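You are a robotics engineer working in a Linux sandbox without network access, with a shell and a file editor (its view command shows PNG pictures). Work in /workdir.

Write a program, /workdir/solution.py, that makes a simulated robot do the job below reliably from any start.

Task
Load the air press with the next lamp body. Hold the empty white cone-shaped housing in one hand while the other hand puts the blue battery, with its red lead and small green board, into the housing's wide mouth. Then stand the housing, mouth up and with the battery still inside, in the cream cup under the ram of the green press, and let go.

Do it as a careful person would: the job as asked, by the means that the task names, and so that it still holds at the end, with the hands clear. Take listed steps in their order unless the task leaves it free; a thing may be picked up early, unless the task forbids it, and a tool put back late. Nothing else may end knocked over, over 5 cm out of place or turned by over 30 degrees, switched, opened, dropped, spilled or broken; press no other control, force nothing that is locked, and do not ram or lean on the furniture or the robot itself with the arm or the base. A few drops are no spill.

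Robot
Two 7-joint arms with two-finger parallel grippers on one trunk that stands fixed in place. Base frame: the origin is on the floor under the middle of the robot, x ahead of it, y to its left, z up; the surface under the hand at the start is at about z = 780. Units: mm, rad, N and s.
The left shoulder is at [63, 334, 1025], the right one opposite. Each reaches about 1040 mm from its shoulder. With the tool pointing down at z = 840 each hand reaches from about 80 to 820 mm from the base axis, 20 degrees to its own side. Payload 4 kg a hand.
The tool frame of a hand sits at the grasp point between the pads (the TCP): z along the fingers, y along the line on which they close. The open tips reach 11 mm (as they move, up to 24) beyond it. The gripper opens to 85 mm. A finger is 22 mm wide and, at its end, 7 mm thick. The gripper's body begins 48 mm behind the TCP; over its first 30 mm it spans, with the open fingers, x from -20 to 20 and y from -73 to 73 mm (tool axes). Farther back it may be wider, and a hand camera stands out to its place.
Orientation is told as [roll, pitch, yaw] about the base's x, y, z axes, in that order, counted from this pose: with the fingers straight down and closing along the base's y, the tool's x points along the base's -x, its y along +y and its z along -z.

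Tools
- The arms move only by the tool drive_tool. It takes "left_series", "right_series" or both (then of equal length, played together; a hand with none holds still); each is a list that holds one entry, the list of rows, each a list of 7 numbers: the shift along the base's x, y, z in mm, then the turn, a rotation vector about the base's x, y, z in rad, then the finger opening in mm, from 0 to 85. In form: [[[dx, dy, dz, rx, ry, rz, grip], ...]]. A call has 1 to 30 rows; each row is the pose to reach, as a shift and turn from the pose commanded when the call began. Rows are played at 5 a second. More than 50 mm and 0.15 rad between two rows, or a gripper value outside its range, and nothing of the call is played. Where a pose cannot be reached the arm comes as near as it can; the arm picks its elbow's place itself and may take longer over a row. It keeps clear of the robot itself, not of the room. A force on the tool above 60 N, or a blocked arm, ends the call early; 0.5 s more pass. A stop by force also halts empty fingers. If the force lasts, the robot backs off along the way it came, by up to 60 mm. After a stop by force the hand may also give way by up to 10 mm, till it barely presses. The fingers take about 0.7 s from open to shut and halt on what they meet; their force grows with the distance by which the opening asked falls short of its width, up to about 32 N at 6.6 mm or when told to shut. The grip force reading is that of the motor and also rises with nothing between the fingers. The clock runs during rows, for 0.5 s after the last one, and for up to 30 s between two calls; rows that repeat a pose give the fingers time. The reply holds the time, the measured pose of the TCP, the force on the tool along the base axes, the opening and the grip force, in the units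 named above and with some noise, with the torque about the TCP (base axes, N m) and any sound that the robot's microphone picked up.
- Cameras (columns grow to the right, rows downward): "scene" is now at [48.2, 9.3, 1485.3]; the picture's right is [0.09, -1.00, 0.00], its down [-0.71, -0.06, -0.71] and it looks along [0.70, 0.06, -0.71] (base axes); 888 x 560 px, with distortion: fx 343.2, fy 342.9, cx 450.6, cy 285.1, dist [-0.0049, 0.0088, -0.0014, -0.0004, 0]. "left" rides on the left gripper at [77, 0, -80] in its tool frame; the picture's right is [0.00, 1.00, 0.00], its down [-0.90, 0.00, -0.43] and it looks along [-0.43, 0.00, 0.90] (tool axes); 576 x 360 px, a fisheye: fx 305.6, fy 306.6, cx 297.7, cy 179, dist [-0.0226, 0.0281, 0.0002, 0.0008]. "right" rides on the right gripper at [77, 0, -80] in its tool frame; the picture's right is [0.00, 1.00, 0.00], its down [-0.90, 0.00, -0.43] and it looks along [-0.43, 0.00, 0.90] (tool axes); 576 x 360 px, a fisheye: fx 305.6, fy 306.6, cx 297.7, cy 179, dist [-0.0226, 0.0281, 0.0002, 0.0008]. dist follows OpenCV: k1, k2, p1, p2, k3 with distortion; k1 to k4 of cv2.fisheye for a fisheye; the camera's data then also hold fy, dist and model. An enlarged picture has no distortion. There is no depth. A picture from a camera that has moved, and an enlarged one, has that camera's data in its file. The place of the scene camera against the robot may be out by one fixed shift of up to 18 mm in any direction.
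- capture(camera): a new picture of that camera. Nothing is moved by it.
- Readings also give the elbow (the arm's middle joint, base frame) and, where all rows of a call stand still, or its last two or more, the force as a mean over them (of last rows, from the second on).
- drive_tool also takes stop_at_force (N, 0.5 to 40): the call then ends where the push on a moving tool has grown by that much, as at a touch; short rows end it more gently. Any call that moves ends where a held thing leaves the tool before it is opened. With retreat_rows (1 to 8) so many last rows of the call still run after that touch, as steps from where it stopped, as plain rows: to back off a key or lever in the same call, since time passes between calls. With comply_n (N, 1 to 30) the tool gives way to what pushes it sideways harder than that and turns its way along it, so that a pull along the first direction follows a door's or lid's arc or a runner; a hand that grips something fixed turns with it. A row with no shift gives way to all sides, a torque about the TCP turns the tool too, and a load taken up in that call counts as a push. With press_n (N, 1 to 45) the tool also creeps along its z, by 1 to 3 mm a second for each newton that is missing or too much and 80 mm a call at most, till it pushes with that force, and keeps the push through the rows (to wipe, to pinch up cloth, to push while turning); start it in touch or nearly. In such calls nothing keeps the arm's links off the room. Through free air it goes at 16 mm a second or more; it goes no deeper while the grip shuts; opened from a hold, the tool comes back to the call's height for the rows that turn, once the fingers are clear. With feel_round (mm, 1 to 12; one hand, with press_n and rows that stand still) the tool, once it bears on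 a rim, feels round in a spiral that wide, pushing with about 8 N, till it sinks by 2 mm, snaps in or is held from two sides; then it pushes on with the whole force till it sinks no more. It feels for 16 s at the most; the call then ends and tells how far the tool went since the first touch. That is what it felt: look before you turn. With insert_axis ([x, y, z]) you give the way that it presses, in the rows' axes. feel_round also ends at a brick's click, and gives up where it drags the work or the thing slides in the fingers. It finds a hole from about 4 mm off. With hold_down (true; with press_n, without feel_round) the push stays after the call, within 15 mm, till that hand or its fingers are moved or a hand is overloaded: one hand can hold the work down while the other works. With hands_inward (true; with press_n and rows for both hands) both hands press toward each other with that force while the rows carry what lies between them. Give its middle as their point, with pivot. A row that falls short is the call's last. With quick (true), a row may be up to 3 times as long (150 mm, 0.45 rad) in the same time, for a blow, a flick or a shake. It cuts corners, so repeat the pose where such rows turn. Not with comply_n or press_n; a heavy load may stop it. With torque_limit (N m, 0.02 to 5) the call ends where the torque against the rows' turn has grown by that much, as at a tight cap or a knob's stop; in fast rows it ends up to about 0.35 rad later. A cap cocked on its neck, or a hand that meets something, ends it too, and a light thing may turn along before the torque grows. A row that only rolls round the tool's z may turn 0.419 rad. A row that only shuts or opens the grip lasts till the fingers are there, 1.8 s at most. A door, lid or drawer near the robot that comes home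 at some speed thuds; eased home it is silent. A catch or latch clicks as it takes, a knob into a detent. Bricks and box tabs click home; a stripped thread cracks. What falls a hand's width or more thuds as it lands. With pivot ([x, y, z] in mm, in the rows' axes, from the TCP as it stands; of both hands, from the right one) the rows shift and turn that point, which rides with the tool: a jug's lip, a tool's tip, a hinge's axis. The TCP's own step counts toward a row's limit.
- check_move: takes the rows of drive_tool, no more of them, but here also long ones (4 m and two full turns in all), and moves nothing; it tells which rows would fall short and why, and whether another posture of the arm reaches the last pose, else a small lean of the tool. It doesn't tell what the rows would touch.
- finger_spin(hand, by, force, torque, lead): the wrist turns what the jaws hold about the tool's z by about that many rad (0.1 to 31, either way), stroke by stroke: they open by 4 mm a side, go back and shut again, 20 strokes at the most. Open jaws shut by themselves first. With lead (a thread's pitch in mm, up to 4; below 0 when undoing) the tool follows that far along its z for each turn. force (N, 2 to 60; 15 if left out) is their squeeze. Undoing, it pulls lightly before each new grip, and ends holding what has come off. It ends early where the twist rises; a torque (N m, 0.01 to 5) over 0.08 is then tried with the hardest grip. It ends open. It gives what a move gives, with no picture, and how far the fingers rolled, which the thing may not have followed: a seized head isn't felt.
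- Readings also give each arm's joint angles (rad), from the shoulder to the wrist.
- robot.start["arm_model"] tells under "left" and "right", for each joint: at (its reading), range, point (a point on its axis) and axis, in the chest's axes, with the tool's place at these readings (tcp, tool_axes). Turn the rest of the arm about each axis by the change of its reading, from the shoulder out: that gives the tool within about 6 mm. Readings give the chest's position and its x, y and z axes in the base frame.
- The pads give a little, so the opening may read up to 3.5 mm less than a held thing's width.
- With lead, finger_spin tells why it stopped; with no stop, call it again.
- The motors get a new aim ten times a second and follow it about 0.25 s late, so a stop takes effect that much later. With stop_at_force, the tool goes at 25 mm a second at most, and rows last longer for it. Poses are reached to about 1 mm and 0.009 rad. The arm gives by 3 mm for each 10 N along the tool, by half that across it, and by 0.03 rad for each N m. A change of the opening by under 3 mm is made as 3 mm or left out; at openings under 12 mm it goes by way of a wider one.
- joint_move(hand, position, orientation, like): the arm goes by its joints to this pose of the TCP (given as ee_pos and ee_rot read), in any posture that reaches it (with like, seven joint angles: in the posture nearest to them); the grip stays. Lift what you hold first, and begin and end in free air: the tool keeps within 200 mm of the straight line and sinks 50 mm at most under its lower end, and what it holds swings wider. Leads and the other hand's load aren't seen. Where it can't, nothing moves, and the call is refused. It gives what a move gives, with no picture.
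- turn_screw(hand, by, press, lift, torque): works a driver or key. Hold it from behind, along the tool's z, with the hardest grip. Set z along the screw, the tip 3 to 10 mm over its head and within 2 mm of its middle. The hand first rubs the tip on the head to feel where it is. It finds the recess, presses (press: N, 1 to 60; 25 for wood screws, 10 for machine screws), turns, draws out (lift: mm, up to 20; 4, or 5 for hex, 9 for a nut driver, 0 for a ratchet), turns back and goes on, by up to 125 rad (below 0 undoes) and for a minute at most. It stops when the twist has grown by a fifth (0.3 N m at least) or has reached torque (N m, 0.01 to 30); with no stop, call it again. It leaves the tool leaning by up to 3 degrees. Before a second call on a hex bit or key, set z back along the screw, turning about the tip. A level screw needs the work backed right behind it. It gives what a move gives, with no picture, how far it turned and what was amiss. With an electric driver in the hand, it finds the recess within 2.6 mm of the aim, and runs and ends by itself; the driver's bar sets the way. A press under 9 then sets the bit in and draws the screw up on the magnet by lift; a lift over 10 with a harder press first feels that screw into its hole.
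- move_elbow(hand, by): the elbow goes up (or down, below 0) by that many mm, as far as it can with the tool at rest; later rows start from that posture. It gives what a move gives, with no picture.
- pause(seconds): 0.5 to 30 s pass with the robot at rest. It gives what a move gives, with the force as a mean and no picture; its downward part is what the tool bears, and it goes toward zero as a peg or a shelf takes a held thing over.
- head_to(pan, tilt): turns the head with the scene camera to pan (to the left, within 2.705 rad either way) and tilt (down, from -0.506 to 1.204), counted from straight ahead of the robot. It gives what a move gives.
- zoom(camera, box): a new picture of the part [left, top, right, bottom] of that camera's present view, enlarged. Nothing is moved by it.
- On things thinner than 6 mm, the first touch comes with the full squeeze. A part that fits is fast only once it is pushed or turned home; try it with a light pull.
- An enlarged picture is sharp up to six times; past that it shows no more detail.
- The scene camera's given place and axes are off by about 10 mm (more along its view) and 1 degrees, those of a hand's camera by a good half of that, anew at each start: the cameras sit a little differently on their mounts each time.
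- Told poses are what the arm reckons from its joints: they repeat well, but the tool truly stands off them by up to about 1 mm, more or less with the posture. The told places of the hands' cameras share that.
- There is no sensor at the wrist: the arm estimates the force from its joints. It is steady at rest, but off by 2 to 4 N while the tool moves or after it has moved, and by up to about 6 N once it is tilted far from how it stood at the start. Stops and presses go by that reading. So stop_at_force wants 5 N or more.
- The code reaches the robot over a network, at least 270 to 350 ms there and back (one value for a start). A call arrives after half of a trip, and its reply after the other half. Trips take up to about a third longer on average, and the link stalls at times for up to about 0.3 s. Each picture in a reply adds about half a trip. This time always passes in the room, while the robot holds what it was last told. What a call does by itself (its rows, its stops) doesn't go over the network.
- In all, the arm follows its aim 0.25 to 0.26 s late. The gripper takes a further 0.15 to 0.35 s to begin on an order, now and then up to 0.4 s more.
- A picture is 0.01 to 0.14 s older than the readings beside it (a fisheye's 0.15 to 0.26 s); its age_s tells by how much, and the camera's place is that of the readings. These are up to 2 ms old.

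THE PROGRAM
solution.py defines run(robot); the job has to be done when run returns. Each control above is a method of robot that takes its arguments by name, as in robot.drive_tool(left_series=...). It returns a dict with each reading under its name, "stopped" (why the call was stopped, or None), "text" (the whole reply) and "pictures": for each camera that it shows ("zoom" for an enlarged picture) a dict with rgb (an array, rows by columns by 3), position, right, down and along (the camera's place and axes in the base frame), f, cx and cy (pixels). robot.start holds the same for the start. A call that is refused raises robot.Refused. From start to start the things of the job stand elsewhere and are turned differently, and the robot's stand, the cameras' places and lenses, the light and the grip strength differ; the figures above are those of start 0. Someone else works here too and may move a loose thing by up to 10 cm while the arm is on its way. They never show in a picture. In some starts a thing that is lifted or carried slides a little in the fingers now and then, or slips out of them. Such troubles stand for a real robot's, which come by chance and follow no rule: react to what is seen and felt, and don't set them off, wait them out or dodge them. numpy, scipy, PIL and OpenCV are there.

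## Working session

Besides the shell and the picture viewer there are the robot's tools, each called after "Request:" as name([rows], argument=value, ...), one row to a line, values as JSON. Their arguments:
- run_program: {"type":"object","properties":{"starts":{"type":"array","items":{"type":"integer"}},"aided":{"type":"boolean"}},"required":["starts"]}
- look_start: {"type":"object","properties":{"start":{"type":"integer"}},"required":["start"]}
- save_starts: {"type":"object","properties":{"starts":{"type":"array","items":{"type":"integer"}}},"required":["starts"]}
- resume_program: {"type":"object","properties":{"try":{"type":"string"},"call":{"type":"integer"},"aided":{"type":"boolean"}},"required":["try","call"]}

Start 0 reads:
clock: 0.0
left_ee_pos: [363.3, 97.9, 1178.8]
left_ee_rot: [0.0, 0.0, 0.0]
left_wrist_force: [0.0, 0.0, 0.0]
left_torque: [0.0, 0.0, 0.0]
left_width: 85.2
left_grasp_force: 0.1
left_joint angles: [0.609, 0.171, -0.052, 1.243, 0.009, 1.726, 2.484]
left_elbow: [121.9, 292.9, 1439.1]
right_ee_pos: [409.1, -209.9, 1161.8]
right_ee_rot: [0.001, -0.002, 0.002]
right_wrist_force: [0.0, 0.0, 0.0]
right_torque: [0.0, 0.0, 0.0]
right_width: 85.2
right_grasp_force: 0.0
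right_joint angles: [-0.438, 0.253, -1.033, 1.319, 0.218, 1.686, 2.588]
right_elbow: [146.8, -380.0, 1434.0]
chest position: [0.0, -0.2, 1024.8]
chest axes: [[1.0, -0.0002, 0.0], [0.0002, 1.0, 0.0], [0.0, 0.0, 1.0]]
head pan, tilt: [0.089, 0.787]
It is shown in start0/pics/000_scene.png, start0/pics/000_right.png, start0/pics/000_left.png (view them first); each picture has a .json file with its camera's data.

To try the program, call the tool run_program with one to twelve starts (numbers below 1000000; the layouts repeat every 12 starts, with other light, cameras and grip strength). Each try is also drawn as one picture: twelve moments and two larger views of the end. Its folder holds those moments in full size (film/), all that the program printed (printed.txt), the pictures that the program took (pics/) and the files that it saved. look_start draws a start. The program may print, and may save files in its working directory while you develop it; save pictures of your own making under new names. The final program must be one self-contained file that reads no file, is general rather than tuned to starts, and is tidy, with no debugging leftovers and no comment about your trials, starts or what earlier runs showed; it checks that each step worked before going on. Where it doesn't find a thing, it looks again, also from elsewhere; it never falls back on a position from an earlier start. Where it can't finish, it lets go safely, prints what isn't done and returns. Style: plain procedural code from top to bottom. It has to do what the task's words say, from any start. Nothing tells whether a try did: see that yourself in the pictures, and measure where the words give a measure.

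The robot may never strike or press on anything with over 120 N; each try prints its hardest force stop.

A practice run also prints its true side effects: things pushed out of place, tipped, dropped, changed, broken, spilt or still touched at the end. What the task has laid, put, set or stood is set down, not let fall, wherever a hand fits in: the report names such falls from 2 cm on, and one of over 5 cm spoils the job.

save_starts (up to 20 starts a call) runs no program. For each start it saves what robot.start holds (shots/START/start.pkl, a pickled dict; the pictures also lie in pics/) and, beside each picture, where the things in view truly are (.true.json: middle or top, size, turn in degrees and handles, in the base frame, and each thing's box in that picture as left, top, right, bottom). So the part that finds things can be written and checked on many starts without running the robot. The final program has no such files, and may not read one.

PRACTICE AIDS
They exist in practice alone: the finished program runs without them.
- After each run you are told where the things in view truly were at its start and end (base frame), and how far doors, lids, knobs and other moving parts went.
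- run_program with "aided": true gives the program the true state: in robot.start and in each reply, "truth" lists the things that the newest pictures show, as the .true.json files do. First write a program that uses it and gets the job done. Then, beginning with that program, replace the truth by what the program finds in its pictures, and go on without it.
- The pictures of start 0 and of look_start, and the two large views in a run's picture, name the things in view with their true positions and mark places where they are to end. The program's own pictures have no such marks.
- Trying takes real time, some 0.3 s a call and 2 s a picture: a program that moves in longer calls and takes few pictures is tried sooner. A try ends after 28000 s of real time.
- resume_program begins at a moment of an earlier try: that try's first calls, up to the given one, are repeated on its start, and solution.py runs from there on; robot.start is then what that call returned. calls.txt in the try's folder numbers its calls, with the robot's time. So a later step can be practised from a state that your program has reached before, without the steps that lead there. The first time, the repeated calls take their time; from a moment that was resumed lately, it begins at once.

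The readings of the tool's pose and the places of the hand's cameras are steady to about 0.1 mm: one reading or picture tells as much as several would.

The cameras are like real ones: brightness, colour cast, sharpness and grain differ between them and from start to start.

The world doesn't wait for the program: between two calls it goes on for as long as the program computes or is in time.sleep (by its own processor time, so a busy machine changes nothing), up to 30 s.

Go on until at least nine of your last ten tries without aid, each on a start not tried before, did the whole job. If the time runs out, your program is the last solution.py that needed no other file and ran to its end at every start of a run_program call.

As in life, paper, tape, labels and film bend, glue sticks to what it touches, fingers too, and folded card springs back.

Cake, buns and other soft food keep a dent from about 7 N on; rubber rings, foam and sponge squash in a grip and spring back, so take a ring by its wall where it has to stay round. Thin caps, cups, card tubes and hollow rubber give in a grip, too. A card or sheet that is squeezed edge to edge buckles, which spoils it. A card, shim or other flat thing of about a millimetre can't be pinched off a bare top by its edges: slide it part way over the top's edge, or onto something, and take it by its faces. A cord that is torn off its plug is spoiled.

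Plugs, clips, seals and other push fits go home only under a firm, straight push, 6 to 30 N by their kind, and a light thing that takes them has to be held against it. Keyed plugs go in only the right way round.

```bash
cd /workdir; ls -laR . | head -50; cat start0/pics/*.json; nproc; free -g; python3 -c "import sys,cv2,numpy,scipy;print(sys.version,cv2.__version__,numpy.__version__,scipy.__version__)"
```

```text
.:
total 16
drwxr-xr-x  4 agent agent 4096 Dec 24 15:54 .
drwxr-xr-x 22 root  root  4096 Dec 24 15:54 ..
drwxr-xr-x  2 agent agent 4096 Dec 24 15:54 pics
drwxr-xr-x  3 agent agent 4096 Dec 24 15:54 start0

./pics:
total 8
drwxr-xr-x 2 agent agent 4096 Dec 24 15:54 .
drwxr-xr-x 4 agent agent 4096 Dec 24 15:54 ..

./start0:
total 12
drwxr-xr-x 3 agent agent 4096 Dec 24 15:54 .
drwxr-xr-x 4 agent agent 4096 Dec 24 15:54 ..
drwxr-xr-x 2 agent agent 4096 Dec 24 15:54 pics

./start0/pics:
total 1192
drwxr-xr-x 2 agent agent   4096 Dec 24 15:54 .
drwxr-xr-x 3 agent agent   4096 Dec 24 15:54 ..
-rw-r--r-- 1 agent agent    266 Jan  1  1970 000_left.json
-rw-r--r-- 1 agent agent 295253 Jan  1  1970 000_left.png
-rw-r--r-- 1 agent agent    270 Jan  1  1970 000_right.json
-rw-r--r-- 1 agent agent 264983 Jan  1  1970 000_right.png
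-rw-r--r-- 1 agent agent    273 Jan  1  1970 000_scene.json
-rw-r--r-- 1 agent agent 633480 Jan  1  1970 000_scene.png
{"position": [287.0, 98.4, 1258.8], "right": [-0.0016, 1.0, 0.0005], "down": [0.9024, 0.0013, 0.431], "along": [0.431, 0.0011, -0.9024], "f": 305.6, "cx": 297.7, "cy": 179.0, "fy": 306.6, "dist": [-0.0226, 0.0281, 0.0002, 0.0008], "model": "fisheye", "age_s": 0.176}{"position": [332.1, -211.1, 1241.5], "right": [-0.0022, 1.0, 0.0021], "down": [0.9024, 0.0011, 0.4309], "along": [0.4309, 0.0028, -0.9024], "f": 305.6, "cx": 297.7, "cy": 179.0, "fy": 306.6, "dist": [-0.0226, 0.0281, 0.0002, 0.0008], "model": "fisheye", "age_s": 0.241}{"position": [48.2, 9.3, 1485.3], "right": [0.0883, -0.9961, 0.0], "down": [-0.7052, -0.0625, -0.7063], "along": [0.7035, 0.0624, -0.7079], "f": 343.2, "cx": 450.6, "cy": 285.1, "fy": 342.9, "dist": [-0.0049, 0.0088, -0.0014, -0.0004, 0], "model": "radial", "age_s": 0.043}2
               total        used        free      shared  buff/cache   available
Mem:               3           0           3           0           0           3
Swap:              0           0           0
3.13.15 (main, Aug  5 2026, 12:25:43) [GCC 15.3.0] 4.12.0 2.3.5 1.16.1
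```

View /workdir/start0/pics/000_scene.png

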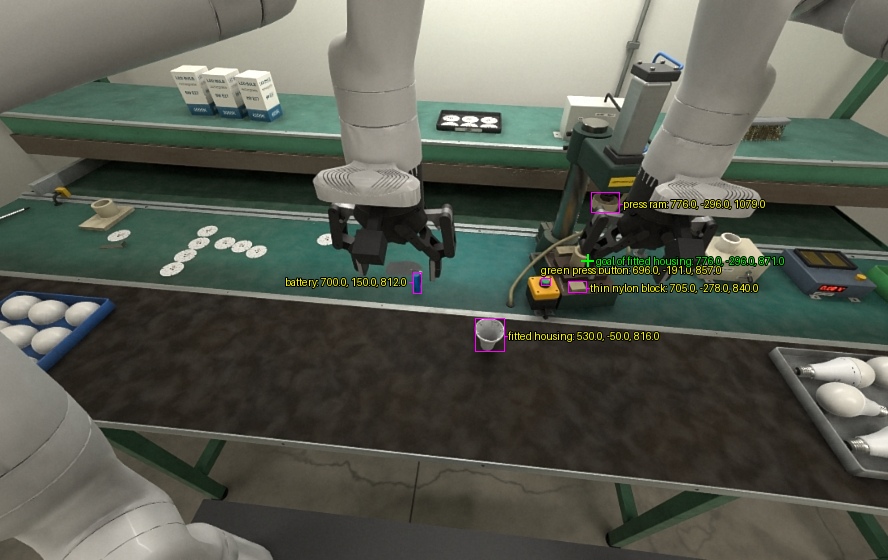

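View /workdir/start0/pics/000_right.png

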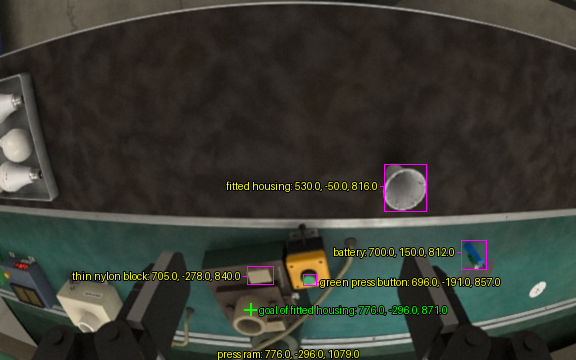

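View /workdir/start0/pics/000_left.png

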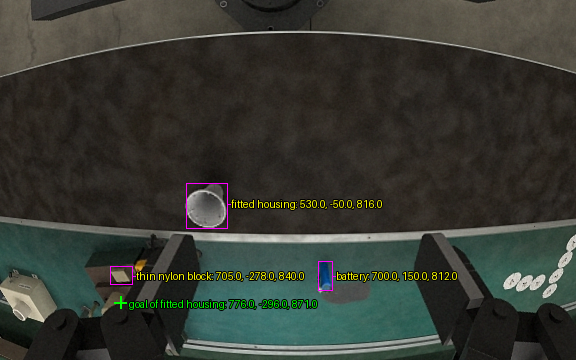

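Request:
save_starts(starts=[0,1,2,3,4,5,6,7,8,9,10,11,12,13,14,15,16,17,18,19])

```text
shots/0: start.pkl, pics/000_scene.true.json, pics/000_right.true.json, pics/000_left.true.json
shots/1: start.pkl, pics/000_scene.true.json, pics/000_right.true.json, pics/000_left.true.json
shots/2: start.pkl, pics/000_scene.true.json, pics/000_right.true.json, pics/000_left.true.json
shots/3: start.pkl, pics/000_scene.true.json, pics/000_right.true.json, pics/000_left.true.json
shots/4: start.pkl, pics/000_scene.true.json, pics/000_right.true.json, pics/000_left.true.json
shots/5: start.pkl, pics/000_scene.true.json, pics/000_right.true.json, pics/000_left.true.json
shots/6: start.pkl, pics/000_scene.true.json, pics/000_right.true.json, pics/000_left.true.json
shots/7: start.pkl, pics/000_scene.true.json, pics/000_right.true.json, pics/000_left.true.json
shots/8: start.pkl, pics/000_scene.true.json, pics/000_right.true.json, pics/000_left.true.json
shots/9: start.pkl, pics/000_scene.true.json, pics/000_right.true.json, pics/000_left.true.json
shots/10: start.pkl, pics/000_scene.true.json, pics/000_right.true.json, pics/000_left.true.json
shots/11: start.pkl, pics/000_scene.true.json, pics/000_right.true.json, pics/000_left.true.json
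shots/12: start.pkl, pics/000_scene.true.json, pics/000_right.true.json, pics/000_left.true.json
shots/13: start.pkl, pics/000_scene.true.json, pics/000_right.true.json, pics/000_left.true.json
shots/14: start.pkl, pics/000_scene.true.json, pics/000_right.true.json, pics/000_left.true.json
shots/15: start.pkl, pics/000_scene.true.json, pics/000_right.true.json, pics/000_left.true.json
shots/16: start.pkl, pics/000_scene.true.json, pics/000_right.true.json, pics/000_left.true.json
shots/17: start.pkl, pics/000_scene.true.json, pics/000_right.true.json, pics/000_left.true.json
shots/18: start.pkl, pics/000_scene.true.json, pics/000_right.true.json, pics/000_left.true.json
shots/19: start.pkl, pics/000_scene.true.json, pics/000_right.true.json, pics/000_left.true.json
```

Request:
look_start(start=1)

```text
clock: 0.0
left_ee_pos: [353.5, 129.0, 1176.8]
left_ee_rot: [0.0, 0.0, 0.0]
left_wrist_force: [0.0, 0.0, 0.0]
left_torque: [0.0, 0.0, 0.0]
left_width: 85.1
left_grasp_force: 0.0
left_joint angles: [0.56, 0.106, -0.042, 1.326, 0.005, 1.709, 2.539]
left_elbow: [101.0, 311.1, 1443.1]
right_ee_pos: [413.3, -201.7, 1137.2]
right_ee_rot: [0.0, 0.0, 0.0]
right_wrist_force: [0.0, 0.0, 0.0]
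right_torque: [0.0, 0.0, 0.0]
right_width: 85.1
right_grasp_force: 0.0
right_joint angles: [-0.389, 0.26, -0.983, 1.384, 0.215, 1.609, 2.573]
right_elbow: [152.0, -377.1, 1432.9]
chest position: [0.1, 0.0, 1024.9]
chest axes: [[1.0, 0.0, 0.0], [0.0, 1.0, 0.0], [0.0, 0.0, 1.0]]
head pan, tilt: [-0.344, 0.794]
pictures: runs/002_start1/pics/000_scene.png, runs/002_start1/pics/000_right.png, runs/002_start1/pics/000_left.png
```

```bash
cd /workdir; ls -R shots/0; cat shots/0/pics/000_scene.true.json; echo; python3 -c "
import pickle
d=pickle.load(open('shots/0/start.pkl','rb'))
for k,v in d.items():
    if k=='pictures':
        for c,p in v.items(): print(c,{a:(b if a!='rgb' else b.shape) for a,b in p.items()})
    else: print(k,v)
"
```

```text
shots/0:
pics
start.pkl

shots/0/pics:
000_left.json
000_left.png
000_left.true.json
000_right.json
000_right.png
000_right.true.json
000_scene.json
000_scene.png
000_scene.true.json
{"time_s": 0.0, "things": [{"name": "fitted housing", "centre": [530.0, -50.0, 816.0], "size": [67.0, 67.0, 72.0], "yaw": -90.0, "tilt": 0, "foot_top_z": [780.0, 852.0], "box": [475, 318, 504, 351]}, {"name": "battery", "centre": [700.0, 150.0, 812.0], "size": [18.0, 18.0, 65.0], "yaw": -90.0, "tilt": 0, "foot_top_z": [780.0, 845.0], "box": [413, 272, 421, 293]}, {"name": "press nest", "top": [776.0, -296.0, 871.0], "size": [38.0, 38.0], "yaw": -78.0}, {"name": "press ram", "centre": [776.0, -296.0, 1079.0], "moves": "slides", "axis": [0.0, 0.0, -1.0], "now": 0.0, "shut_open": [0.0, 105.0], "box": [591, 192, 619, 212]}, {"name": "green press button", "centre": [696.0, -191.0, 857.0], "moves": "slides", "axis": [0.0, 0.0, -1.0], "now": -0.0, "shut_open": [0.0, 5.0], "box": [541, 278, 550, 285]}, {"name": "thin nylon block", "centre": [705.0, -278.0,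 840.0], "size": [40.0, 30.0, 11.0], "yaw": -78.0, "tilt": 0, "foot_top_z": [835.0, 846.0], "box": [568, 281, 586, 292]}]}
stopped None
text clock: 0.0
left_ee_pos: [363.3, 97.9, 1178.8]
left_ee_rot: [0.0, 0.0, 0.0]
left_wrist_force: [0.0, 0.0, 0.0]
left_torque: [0.0, 0.0, 0.0]
left_width: 85.2
left_grasp_force: 0.1
left_joint angles: [0.609, 0.171, -0.052, 1.243, 0.009, 1.726, 2.484]
left_elbow: [121.9, 292.9, 1439.1]
right_ee_pos: [409.1, -209.9, 1161.8]
right_ee_rot: [0.001, -0.002, 0.002]
right_wrist_force: [0.0, 0.0, 0.0]
right_torque: [0.0, 0.0, 0.0]
right_width: 85.2
right_grasp_force: 0.0
right_joint angles: [-0.438, 0.253, -1.033, 1.319, 0.218, 1.686, 2.588]
right_elbow: [146.8, -380.0, 1434.0]
chest position: [0.0, -0.2, 1024.8]
chest axes: [[1.0, -0.0002, 0.0], [0.0002, 1.0, 0.0], [0.0, 0.0, 1.0]]
head pan, tilt: [0.089, 0.787]
clock 0.0
left_ee_pos [363.3, 97.9, 1178.8]
left_ee_rot [0.0, 0.0, 0.0]
left_wrist_force [0.0, 0.0, 0.0]
left_torque [0.0, 0.0, 0.0]
left_width 85.2
left_grasp_force 0.1
left_joint angles [0.609, 0.171, -0.052, 1.243, 0.009, 1.726, 2.484]
left_elbow [121.9, 292.9, 1439.1]
right_ee_pos [409.1, -209.9, 1161.8]
right_ee_rot [0.001, -0.002, 0.002]
right_wrist_force [0.0, 0.0, 0.0]
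right_torque [0.0, 0.0, 0.0]
right_width 85.2
right_grasp_force 0.0
right_joint angles [-0.438, 0.253, -1.033, 1.319, 0.218, 1.686, 2.588]
right_elbow [146.8, -380.0, 1434.0]
chest position [0.0, -0.2, 1024.8]
chest axes [[1.0, -0.0002, 0.0], [0.0002, 1.0, 0.0], [0.0, 0.0, 1.0]]
head pan, tilt [0.089, 0.787]
scene {'position': array([  48.2,    9.3, 1485.3]), 'right': array([ 0.0883, -0.9961,  0.    ]), 'down': array([-0.7052, -0.0625, -0.7063]), 'along': array([ 0.7035,  0.0624, -0.7079]), 'f': 343.2, 'cx': 450.6, 'cy': 285.1, 'fy': 342.9, 'dist': array([-0.0049,  0.0088, -0.0014, -0.0004,  0.    ]), 'model': 'radial', 'age_s': 0.043, 'rgb': (560, 888, 3)}
right {'position': array([ 332.1, -211.1, 1241.5]), 'right': array([-0.0022,  1.    ,  0.0021]), 'down': array([0.9024, 0.0011, 0.4309]), 'along': array([ 0.4309,  0.0028, -0.9024]), 'f': 305.6, 'cx': 297.7, 'cy': 179.0, 'fy': 306.6, 'dist': array([-0.0226,  0.0281,  0.0002,  0.0008]), 'model': 'fisheye', 'age_s': 0.241, 'rgb': (360, 576, 3)}
left {'position': array([ 287. ,   98.4, 1258.8]), 'right': array([-1.6e-03,  1.0e+00,  5.0e-04]), 'down': array([0.9024, 0.0013, 0.431 ]), 'along': array([ 0.431 ,  0.0011, -0.9024]), 'f': 305.6, 'cx': 297.7, 'cy': 179.0, 'fy': 306.6, 'dist': array([-0.0226,  0.0281,  0.0002,  0.0008]), 'model': 'fisheye', 'age_s': 0.176, 'rgb': (360, 576, 3)}
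arm_model {'left': {'at': [0.60895, 0.17157, -0.05184, 1.24355, 0.00908, 1.72631, 2.48291], 'range': [[-3.05433, 3.05433], [-2.19911, 2.19911], [-3.05433, 3.05433], [0.03491, 2.53073], [-3.05433, 3.05433], [-2.04204, 2.04204], [-3.05433, 3.05433]], 'point': [[60.0, 330.0, -128.4], [63.1, 334.4, 0.0], [96.2, 319.1, 207.3], [121.7, 293.5, 414.6], [280.7, 162.4, 447.1], [363.3, 98.2, 463.5], [363.3, 98.1, 296.1]], 'axis': [[0.0, 0.0, -1.0], [0.572, 0.8202, 0.0], [0.1401, -0.0977, 0.9853], [0.6132, 0.7899, -0.0089], [0.7812, -0.6047, 0.1553], [0.6121, 0.7908, 0.0002], [0.0004, -0.0001, -1.0]], 'slides': [False, False, False, False, False, False, False], 'tcp': [363.3, 98.1, 154.0], 'tool_axes': [[-1.0, -0.0001, -0.0004], [0.0, 1.0, -0.0001], [0.0004, -0.0001, -1.0]]}, 'right': {'at': [-0.43843, 0.25325, -1.03341, 1.32034, 0.21782, 1.68529, 2.58763], 'range': [[-3.05433, 3.05433], [-2.19911, 2.19911], [-3.05433, 3.05433], [0.03491, 2.53073], [-3.05433, 3.05433], [-2.04204, 2.04204], [-3.05433, 3.05433]], 'point': [[60.0, -330.0, -128.4], [57.7, -334.9, 0.0], [102.7, -363.0, 203.7], [147.0, -380.2, 408.7], [319.6, -265.9, 434.2], [408.9, -210.3, 446.5], [409.0, -209.9, 279.0]], 'axis': [[0.0, 0.0, 1.0], [0.4245, 0.9054, 0.0], [-0.2269, 0.1064, -0.9681], [-0.5357, 0.8165, 0.2152], [-0.8442, -0.5233, -0.1157], [-0.527, 0.8499, 0.0007], [-0.001, -0.0014, 1.0]], 'slides': [False, False, False, False, False, False, False], 'tcp': [409.1, -209.7, 137.0], 'tool_axes': [[-1.0, -0.0011, -0.001], [-0.0011, 1.0, 0.0014], [0.001, 0.0014, -1.0]]}}
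```

View /workdir/runs/002_start1/pics/000_scene.png

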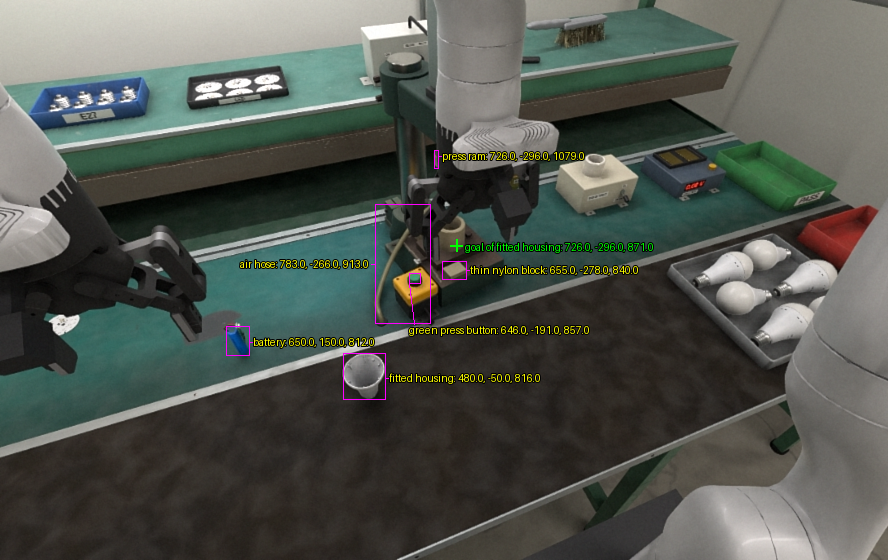

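```bash
cd /workdir; python3 -c "
import json,pickle
for s in range(20):
    T={}
    for c in ['scene','left','right']:
        for t in json.load(open(f'shots/{s}/pics/000_{c}.true.json'))['things']:
            T[t['name']]=t
    d=pickle.load(open(f'shots/{s}/start.pkl','rb'))
    print(s,'L',d['left_ee_pos'],'R',d['right_ee_pos'],d['head pan, tilt'], d['chest position'])
    for n,t in T.items():
        print('    ',n,t.get('centre',t.get('top')),t.get('size'),t.get('yaw'),t.get('tilt'),t.get('foot_top_z'))
"
python3 -c "
from PIL import Image
for k in range(2):
    W=Image.new('RGB',(888*2,560*3))
    for i in range(6):
        W.paste(Image.open(f'/workdir/shots/{k*6+i}/pics/000_scene.png'),((i%2)*888,(i//2)*560))
    W.save(f'/tmp/m{k}.png')
"
```

```text
0 L [363.3, 97.9, 1178.8] R [409.1, -209.9, 1161.8] [0.089, 0.787] [0.0, -0.2, 1024.8]
     fitted housing [530.0, -50.0, 816.0] [67.0, 67.0, 72.0] -90.0 0 [780.0, 852.0]
     battery [700.0, 150.0, 812.0] [18.0, 18.0, 65.0] -90.0 0 [780.0, 845.0]
     press nest [776.0, -296.0, 871.0] [38.0, 38.0] -78.0 None None
     press ram [776.0, -296.0, 1079.0] None None None None
     green press button [696.0, -191.0, 857.0] None None None None
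     thin nylon block [705.0, -278.0, 840.0] [40.0, 30.0, 11.0] -78.0 0 [835.0, 846.0]
1 L [353.5, 129.0, 1176.8] R [413.3, -201.7, 1137.2] [-0.344, 0.794] [0.1, 0.0, 1024.9]
     fitted housing [480.0, -50.0, 816.0] [67.0, 67.0, 72.0] -90.0 0 [780.0, 852.0]
     battery [650.0, 150.0, 812.0] [18.0, 18.0, 65.0] -90.0 0 [780.0, 845.0]
     press nest [726.0, -296.0, 871.0] [38.0, 38.0] -78.0 None None
     press ram [726.0, -296.0, 1079.0] None None None None
     green press button [646.0, -191.0, 857.0] None None None None
     thin nylon block [655.0, -278.0, 840.0] [40.0, 30.0, 11.0] -78.0 0 [835.0, 846.0]
     air hose [783.0, -266.0, 913.0] None None None None
2 L [434.1, 151.6, 1123.6] R [366.5, -278.5, 1139.4] [-0.258, 0.792] [0.3, 0.1, 1024.9]
     fitted housing [580.0, -100.0, 816.0] [67.0, 67.0, 72.0] -90.0 0 [780.0, 852.0]
     battery [750.0, 100.0, 812.0] [18.0, 18.0, 65.0] -90.0 0 [780.0, 845.0]
     press nest [826.0, -346.0, 871.0] [38.0, 38.0] -78.0 None None
     driver board [750.0, 88.0, 834.0] None None None None
3 L [441.6, 128.7, 1113.5] R [411.3, -204.9, 1135.2] [-0.23, 0.85] [0.2, 0.0, 1024.9]
     fitted housing [480.0, -50.0, 816.0] [67.0, 67.0, 72.0] -90.0 0 [780.0, 852.0]
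     battery [650.0, 150.0, 812.0] [18.0, 18.0, 65.0] -90.0 0 [780.0, 845.0]
     press nest [726.0, -296.0, 871.0] [38.0, 38.0] -78.0 None None
     press ram [726.0, -296.0, 1079.0] None None None None
     driver board [650.0, 138.0, 834.0] None None None None
     green press button [646.0, -191.0, 857.0] None None None None
     thin nylon block [655.0, -278.0, 840.0] [40.0, 30.0, 11.0] -78.0 0 [835.0, 846.0]
     air hose [783.0, -266.0, 913.0] None None None None
4 L [455.5, 63.9, 1139.0] R [368.2, -274.9, 1176.5] [-0.248, 0.698] [-0.0, 0.1, 1024.8]
     fitted housing [530.0, -100.0, 816.0] [67.0, 67.0, 72.0] -90.0 0 [780.0, 852.0]
     battery [700.0, 100.0, 812.0] [18.0, 18.0, 65.0] -90.0 0 [780.0, 845.0]
     press nest [776.0, -346.0, 871.0] [38.0, 38.0] -78.0 None None
     driver board [700.0, 88.0, 834.0] None None None None
     press ram [776.0, -346.0, 1079.0] None None None None
5 L [443.2, 122.3, 1093.4] R [400.5, -225.2, 1174.0] [-0.419, 0.752] [-0.2, -0.1, 1024.8]
     fitted housing [480.0, -50.0, 816.0] [67.0, 67.0, 72.0] -90.0 0 [780.0, 852.0]
     battery [650.0, 150.0, 812.0] [18.0, 18.0, 65.0] -90.0 0 [780.0, 845.0]
     press nest [726.0, -296.0, 871.0] [38.0, 38.0] -78.0 None None
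     driver board [650.0, 138.0, 834.0] None None None None
     press ram [726.0, -296.0, 1079.0] None None None None
     green press button [646.0, -191.0, 857.0] None None None None
     thin nylon block [655.0, -278.0, 840.0] [40.0, 30.0, 11.0] -78.0 0 [835.0, 846.0]
6 L [445.1, 116.2, 1065.3] R [469.9, -273.4, 1093.4] [0.234, 0.73] [-0.0, -0.0, 1024.8]
     fitted housing [480.0, -50.0, 816.0] [67.0, 67.0, 72.0] -90.0 0 [780.0, 852.0]
     battery [650.0, 150.0, 812.0] [18.0, 18.0, 65.0] -90.0 0 [780.0, 845.0]
     press nest [726.0, -296.0, 871.0] [38.0, 38.0] -78.0 None None
     press ram [726.0, -296.0, 1079.0] None None None None
     green press button [646.0, -191.0, 857.0] None None None None
     driver board [650.0, 138.0, 834.0] None None None None
     thin nylon block [655.0, -278.0, 840.0] [40.0, 30.0, 11.0] -78.0 0 [835.0, 846.0]
     air hose [783.0, -266.0, 913.0] None None None None
     thick nylon block [783.0, -266.0, 848.0] [60.0, 32.0, 27.0] -78.0 0 [835.0, 862.0]
7 L [542.6, 28.9, 1108.2] R [362.8, -283.1, 1160.7] [-0.286, 0.703] [0.0, 0.0, 1024.8]
     fitted housing [530.0, -150.0, 816.0] [67.0, 67.0, 72.0] -90.0 0 [780.0, 852.0]
     battery [700.0, 50.0, 812.0] [18.0, 18.0, 65.0] -90.0 0 [780.0, 845.0]
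     press nest [776.0, -396.0, 871.0] [38.0, 38.0] -78.0 None None
     driver board [700.0, 38.0, 834.0] None None None None
     green press button [696.0, -291.0, 857.0] None None None None
     press ram [776.0, -396.0, 1079.0] None None None None
8 L [430.2, 163.4, 1086.9] R [430.1, -162.6, 1121.8] [0.035, 0.806] [-0.0, -0.1, 1024.8]
     fitted housing [580.0, 0.0, 816.0] [67.0, 67.0, 72.0] -90.0 0 [780.0, 852.0]
     battery [750.0, 200.0, 812.0] [18.0, 18.0, 65.0] -90.0 0 [780.0, 845.0]
     press nest [826.0, -246.0, 871.0] [38.0, 38.0] -78.0 None None
     press ram [826.0, -246.0, 1079.0] None None None None
     driver board [750.0, 188.0, 834.0] None None None None
     green press button [746.0, -141.0, 857.0] None None None None
     thin nylon block [755.0, -228.0, 840.0] [40.0, 30.0, 11.0] -78.0 0 [835.0, 846.0]
9 L [445.0, 116.9, 1116.3] R [405.1, -217.7, 1089.5] [-0.052, 0.908] [-0.1, -0.0, 1024.7]
     fitted housing [480.0, -100.0, 816.0] [67.0, 67.0, 72.0] -90.0 0 [780.0, 852.0]
     battery [650.0, 100.0, 812.0] [18.0, 18.0, 65.0] -90.0 0 [780.0, 845.0]
     press nest [726.0, -346.0, 871.0] [38.0, 38.0] -78.0 None None
     green press button [646.0, -241.0, 857.0] None None None None
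     press ram [726.0, -346.0, 1079.0] None None None None
     driver board [650.0, 88.0, 834.0] None None None None
     thin nylon block [655.0, -328.0, 840.0] [40.0, 30.0, 11.0] -78.0 0 [835.0, 846.0]
     air hose [783.0, -316.0, 913.0] None None None None
10 L [449.4, 97.3, 1117.5] R [414.8, -197.7, 1135.3] [0.044, 0.775] [0.1, -0.1, 1024.8]
     fitted housing [480.0, -50.0, 816.0] [67.0, 67.0, 72.0] -90.0 0 [780.0, 852.0]
     battery [650.0, 150.0, 812.0] [18.0, 18.0, 65.0] -90.0 0 [780.0, 845.0]
     press nest [726.0, -296.0, 871.0] [38.0, 38.0] -78.0 None None
     press ram [726.0, -296.0, 1079.0] None None None None
     driver board [650.0, 138.0, 834.0] None None None None
     green press button [646.0, -191.0, 857.0] None None None None
     thin nylon block [655.0, -278.0, 840.0] [40.0, 30.0, 11.0] -78.0 0 [835.0, 846.0]
     air hose [783.0, -266.0, 913.0] None None None None
11 L [453.7, 76.3, 1065.2] R [404.5, -362.2, 1087.4] [0.056, 0.84] [-0.1, 0.2, 1024.7]
     fitted housing [480.0, -150.0, 816.0] [67.0, 67.0, 72.0] -90.0 0 [780.0, 852.0]
     battery [650.0, 50.0, 812.0] [18.0, 18.0, 65.0] -90.0 0 [780.0, 845.0]
     press nest [726.0, -396.0, 871.0] [38.0, 38.0] -78.0 None None
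     driver board [650.0, 38.0, 834.0] None None None None
     press ram [726.0, -396.0, 1079.0] None None None None
     green press button [646.0, -291.0, 857.0] None None None None
     thin nylon block [655.0, -378.0, 840.0] [40.0, 30.0, 11.0] -78.0 0 [835.0, 846.0]
     air hose [783.0, -366.0, 913.0] None None None None
     thick nylon block [783.0, -366.0, 848.0] [60.0, 32.0, 27.0] -78.0 0 [835.0, 862.0]
12 L [425.0, 175.8, 1088.9] R [420.9, -185.2, 1096.5] [-0.127, 0.733] [0.1, -0.1, 1024.8]
     fitted housing [530.0, -50.0, 816.0] [67.0, 67.0, 72.0] -90.0 0 [780.0, 852.0]
     battery [700.0, 150.0, 812.0] [18.0, 18.0, 65.0] -90.0 0 [780.0, 845.0]
     press nest [776.0, -296.0, 871.0] [38.0, 38.0] -78.0 None None
     green press button [696.0, -191.0, 857.0] None None None None
     press ram [776.0, -296.0, 1079.0] None None None None
     driver board [700.0, 138.0, 834.0] None None None None
     thin nylon block [705.0, -278.0, 840.0] [40.0, 30.0, 11.0] -78.0 0 [835.0, 846.0]
13 L [359.1, 112.9, 1185.0] R [397.3, -230.6, 1170.7] [-0.185, 0.834] [-0.1, 0.2, 1024.9]
     fitted housing [480.0, -50.0, 816.0] [67.0, 67.0, 72.0] -90.0 0 [780.0, 852.0]
     battery [650.0, 150.0, 812.0] [18.0, 18.0, 65.0] -90.0 0 [780.0, 845.0]
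     press nest [726.0, -296.0, 871.0] [38.0, 38.0] -78.0 None None
     press ram [726.0, -296.0, 1079.0] None None None None
     green press button [646.0, -191.0, 857.0] None None None None
     thin nylon block [655.0, -278.0, 840.0] [40.0, 30.0, 11.0] -78.0 0 [835.0, 846.0]
14 L [356.2, 119.5, 1158.5] R [381.0, -258.3, 1146.0] [0.042, 0.717] [0.1, 0.1, 1024.9]
     fitted housing [580.0, -100.0, 816.0] [67.0, 67.0, 72.0] -90.0 0 [780.0, 852.0]
     battery [750.0, 100.0, 812.0] [18.0, 18.0, 65.0] -90.0 0 [780.0, 845.0]
     press nest [826.0, -346.0, 871.0] [38.0, 38.0] -78.0 None None
15 L [426.7, 172.7, 1135.9] R [344.0, -152.8, 1174.3] [-0.222, 0.735] [-0.0, 0.1, 1024.8]
     fitted housing [480.0, -50.0, 816.0] [67.0, 67.0, 72.0] -90.0 0 [780.0, 852.0]
     battery [650.0, 150.0, 812.0] [18.0, 18.0, 65.0] -90.0 0 [780.0, 845.0]
     press nest [726.0, -296.0, 871.0] [38.0, 38.0] -78.0 None None
     driver board [650.0, 138.0, 834.0] None None None None
     press ram [726.0, -296.0, 1079.0] None None None None
     green press button [646.0, -191.0, 857.0] None None None None
16 L [445.1, 115.1, 1120.2] R [321.1, -196.7, 1193.0] [-0.183, 0.906] [-0.1, 0.0, 1024.8]
     fitted housing [530.0, -100.0, 816.0] [67.0, 67.0, 72.0] -90.0 0 [780.0, 852.0]
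     battery [700.0, 100.0, 812.0] [18.0, 18.0, 65.0] -90.0 0 [780.0, 845.0]
     press nest [776.0, -346.0, 871.0] [38.0, 38.0] -78.0 None None
     driver board [700.0, 88.0, 834.0] None None None None
17 L [434.1, 151.4, 1110.4] R [412.3, -203.2, 1128.8] [-0.035, 0.871] [-0.0, -0.1, 1024.8]
     fitted housing [480.0, -50.0, 816.0] [67.0, 67.0, 72.0] -90.0 0 [780.0, 852.0]
     battery [650.0, 150.0, 812.0] [18.0, 18.0, 65.0] -90.0 0 [780.0, 845.0]
     press nest [726.0, -296.0, 871.0] [38.0, 38.0] -78.0 None None
     press ram [726.0, -296.0, 1079.0] None None None None
     driver board [650.0, 138.0, 834.0] None None None None
     green press button [646.0, -191.0, 857.0] None None None None
     thin nylon block [655.0, -278.0, 840.0] [40.0, 30.0, 11.0] -78.0 0 [835.0, 846.0]
     air hose [783.0, -266.0, 913.0] None None None None
18 L [349.6, 139.6, 1173.2] R [389.1, -245.9, 1190.8] [-0.129, 0.759] [-0.1, 0.0, 1024.9]
     fitted housing [480.0, -50.0, 816.0] [67.0, 67.0, 72.0] -90.0 0 [780.0, 852.0]
     battery [650.0, 150.0, 812.0] [18.0, 18.0, 65.0] -90.0 0 [780.0, 845.0]
     press nest [726.0, -296.0, 871.0] [38.0, 38.0] -78.0 None None
     press ram [726.0, -296.0, 1079.0] None None None None
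     green press button [646.0, -191.0, 857.0] None None None None
     thin nylon block [655.0, -278.0, 840.0] [40.0, 30.0, 11.0] -78.0 0 [835.0, 846.0]
19 L [455.3, 64.0, 1112.4] R [439.4, -320.0, 1091.1] [-0.002, 0.693] [0.0, 0.0, 1024.8]
     fitted housing [530.0, -150.0, 816.0] [67.0, 67.0, 72.0] -90.0 0 [780.0, 852.0]
     battery [700.0, 50.0, 812.0] [18.0, 18.0, 65.0] -90.0 0 [780.0, 845.0]
     press nest [776.0, -396.0, 871.0] [38.0, 38.0] -78.0 None None
     press ram [776.0, -396.0, 1079.0] None None None None
     green press button [696.0, -291.0, 857.0] None None None None
     thin nylon block [705.0, -378.0, 840.0] [40.0, 30.0, 11.0] -78.0 0 [835.0, 846.0]
     driver board [700.0, 38.0, 834.0] None None None None
     air hose [833.0, -366.0, 913.0] None None None None
```

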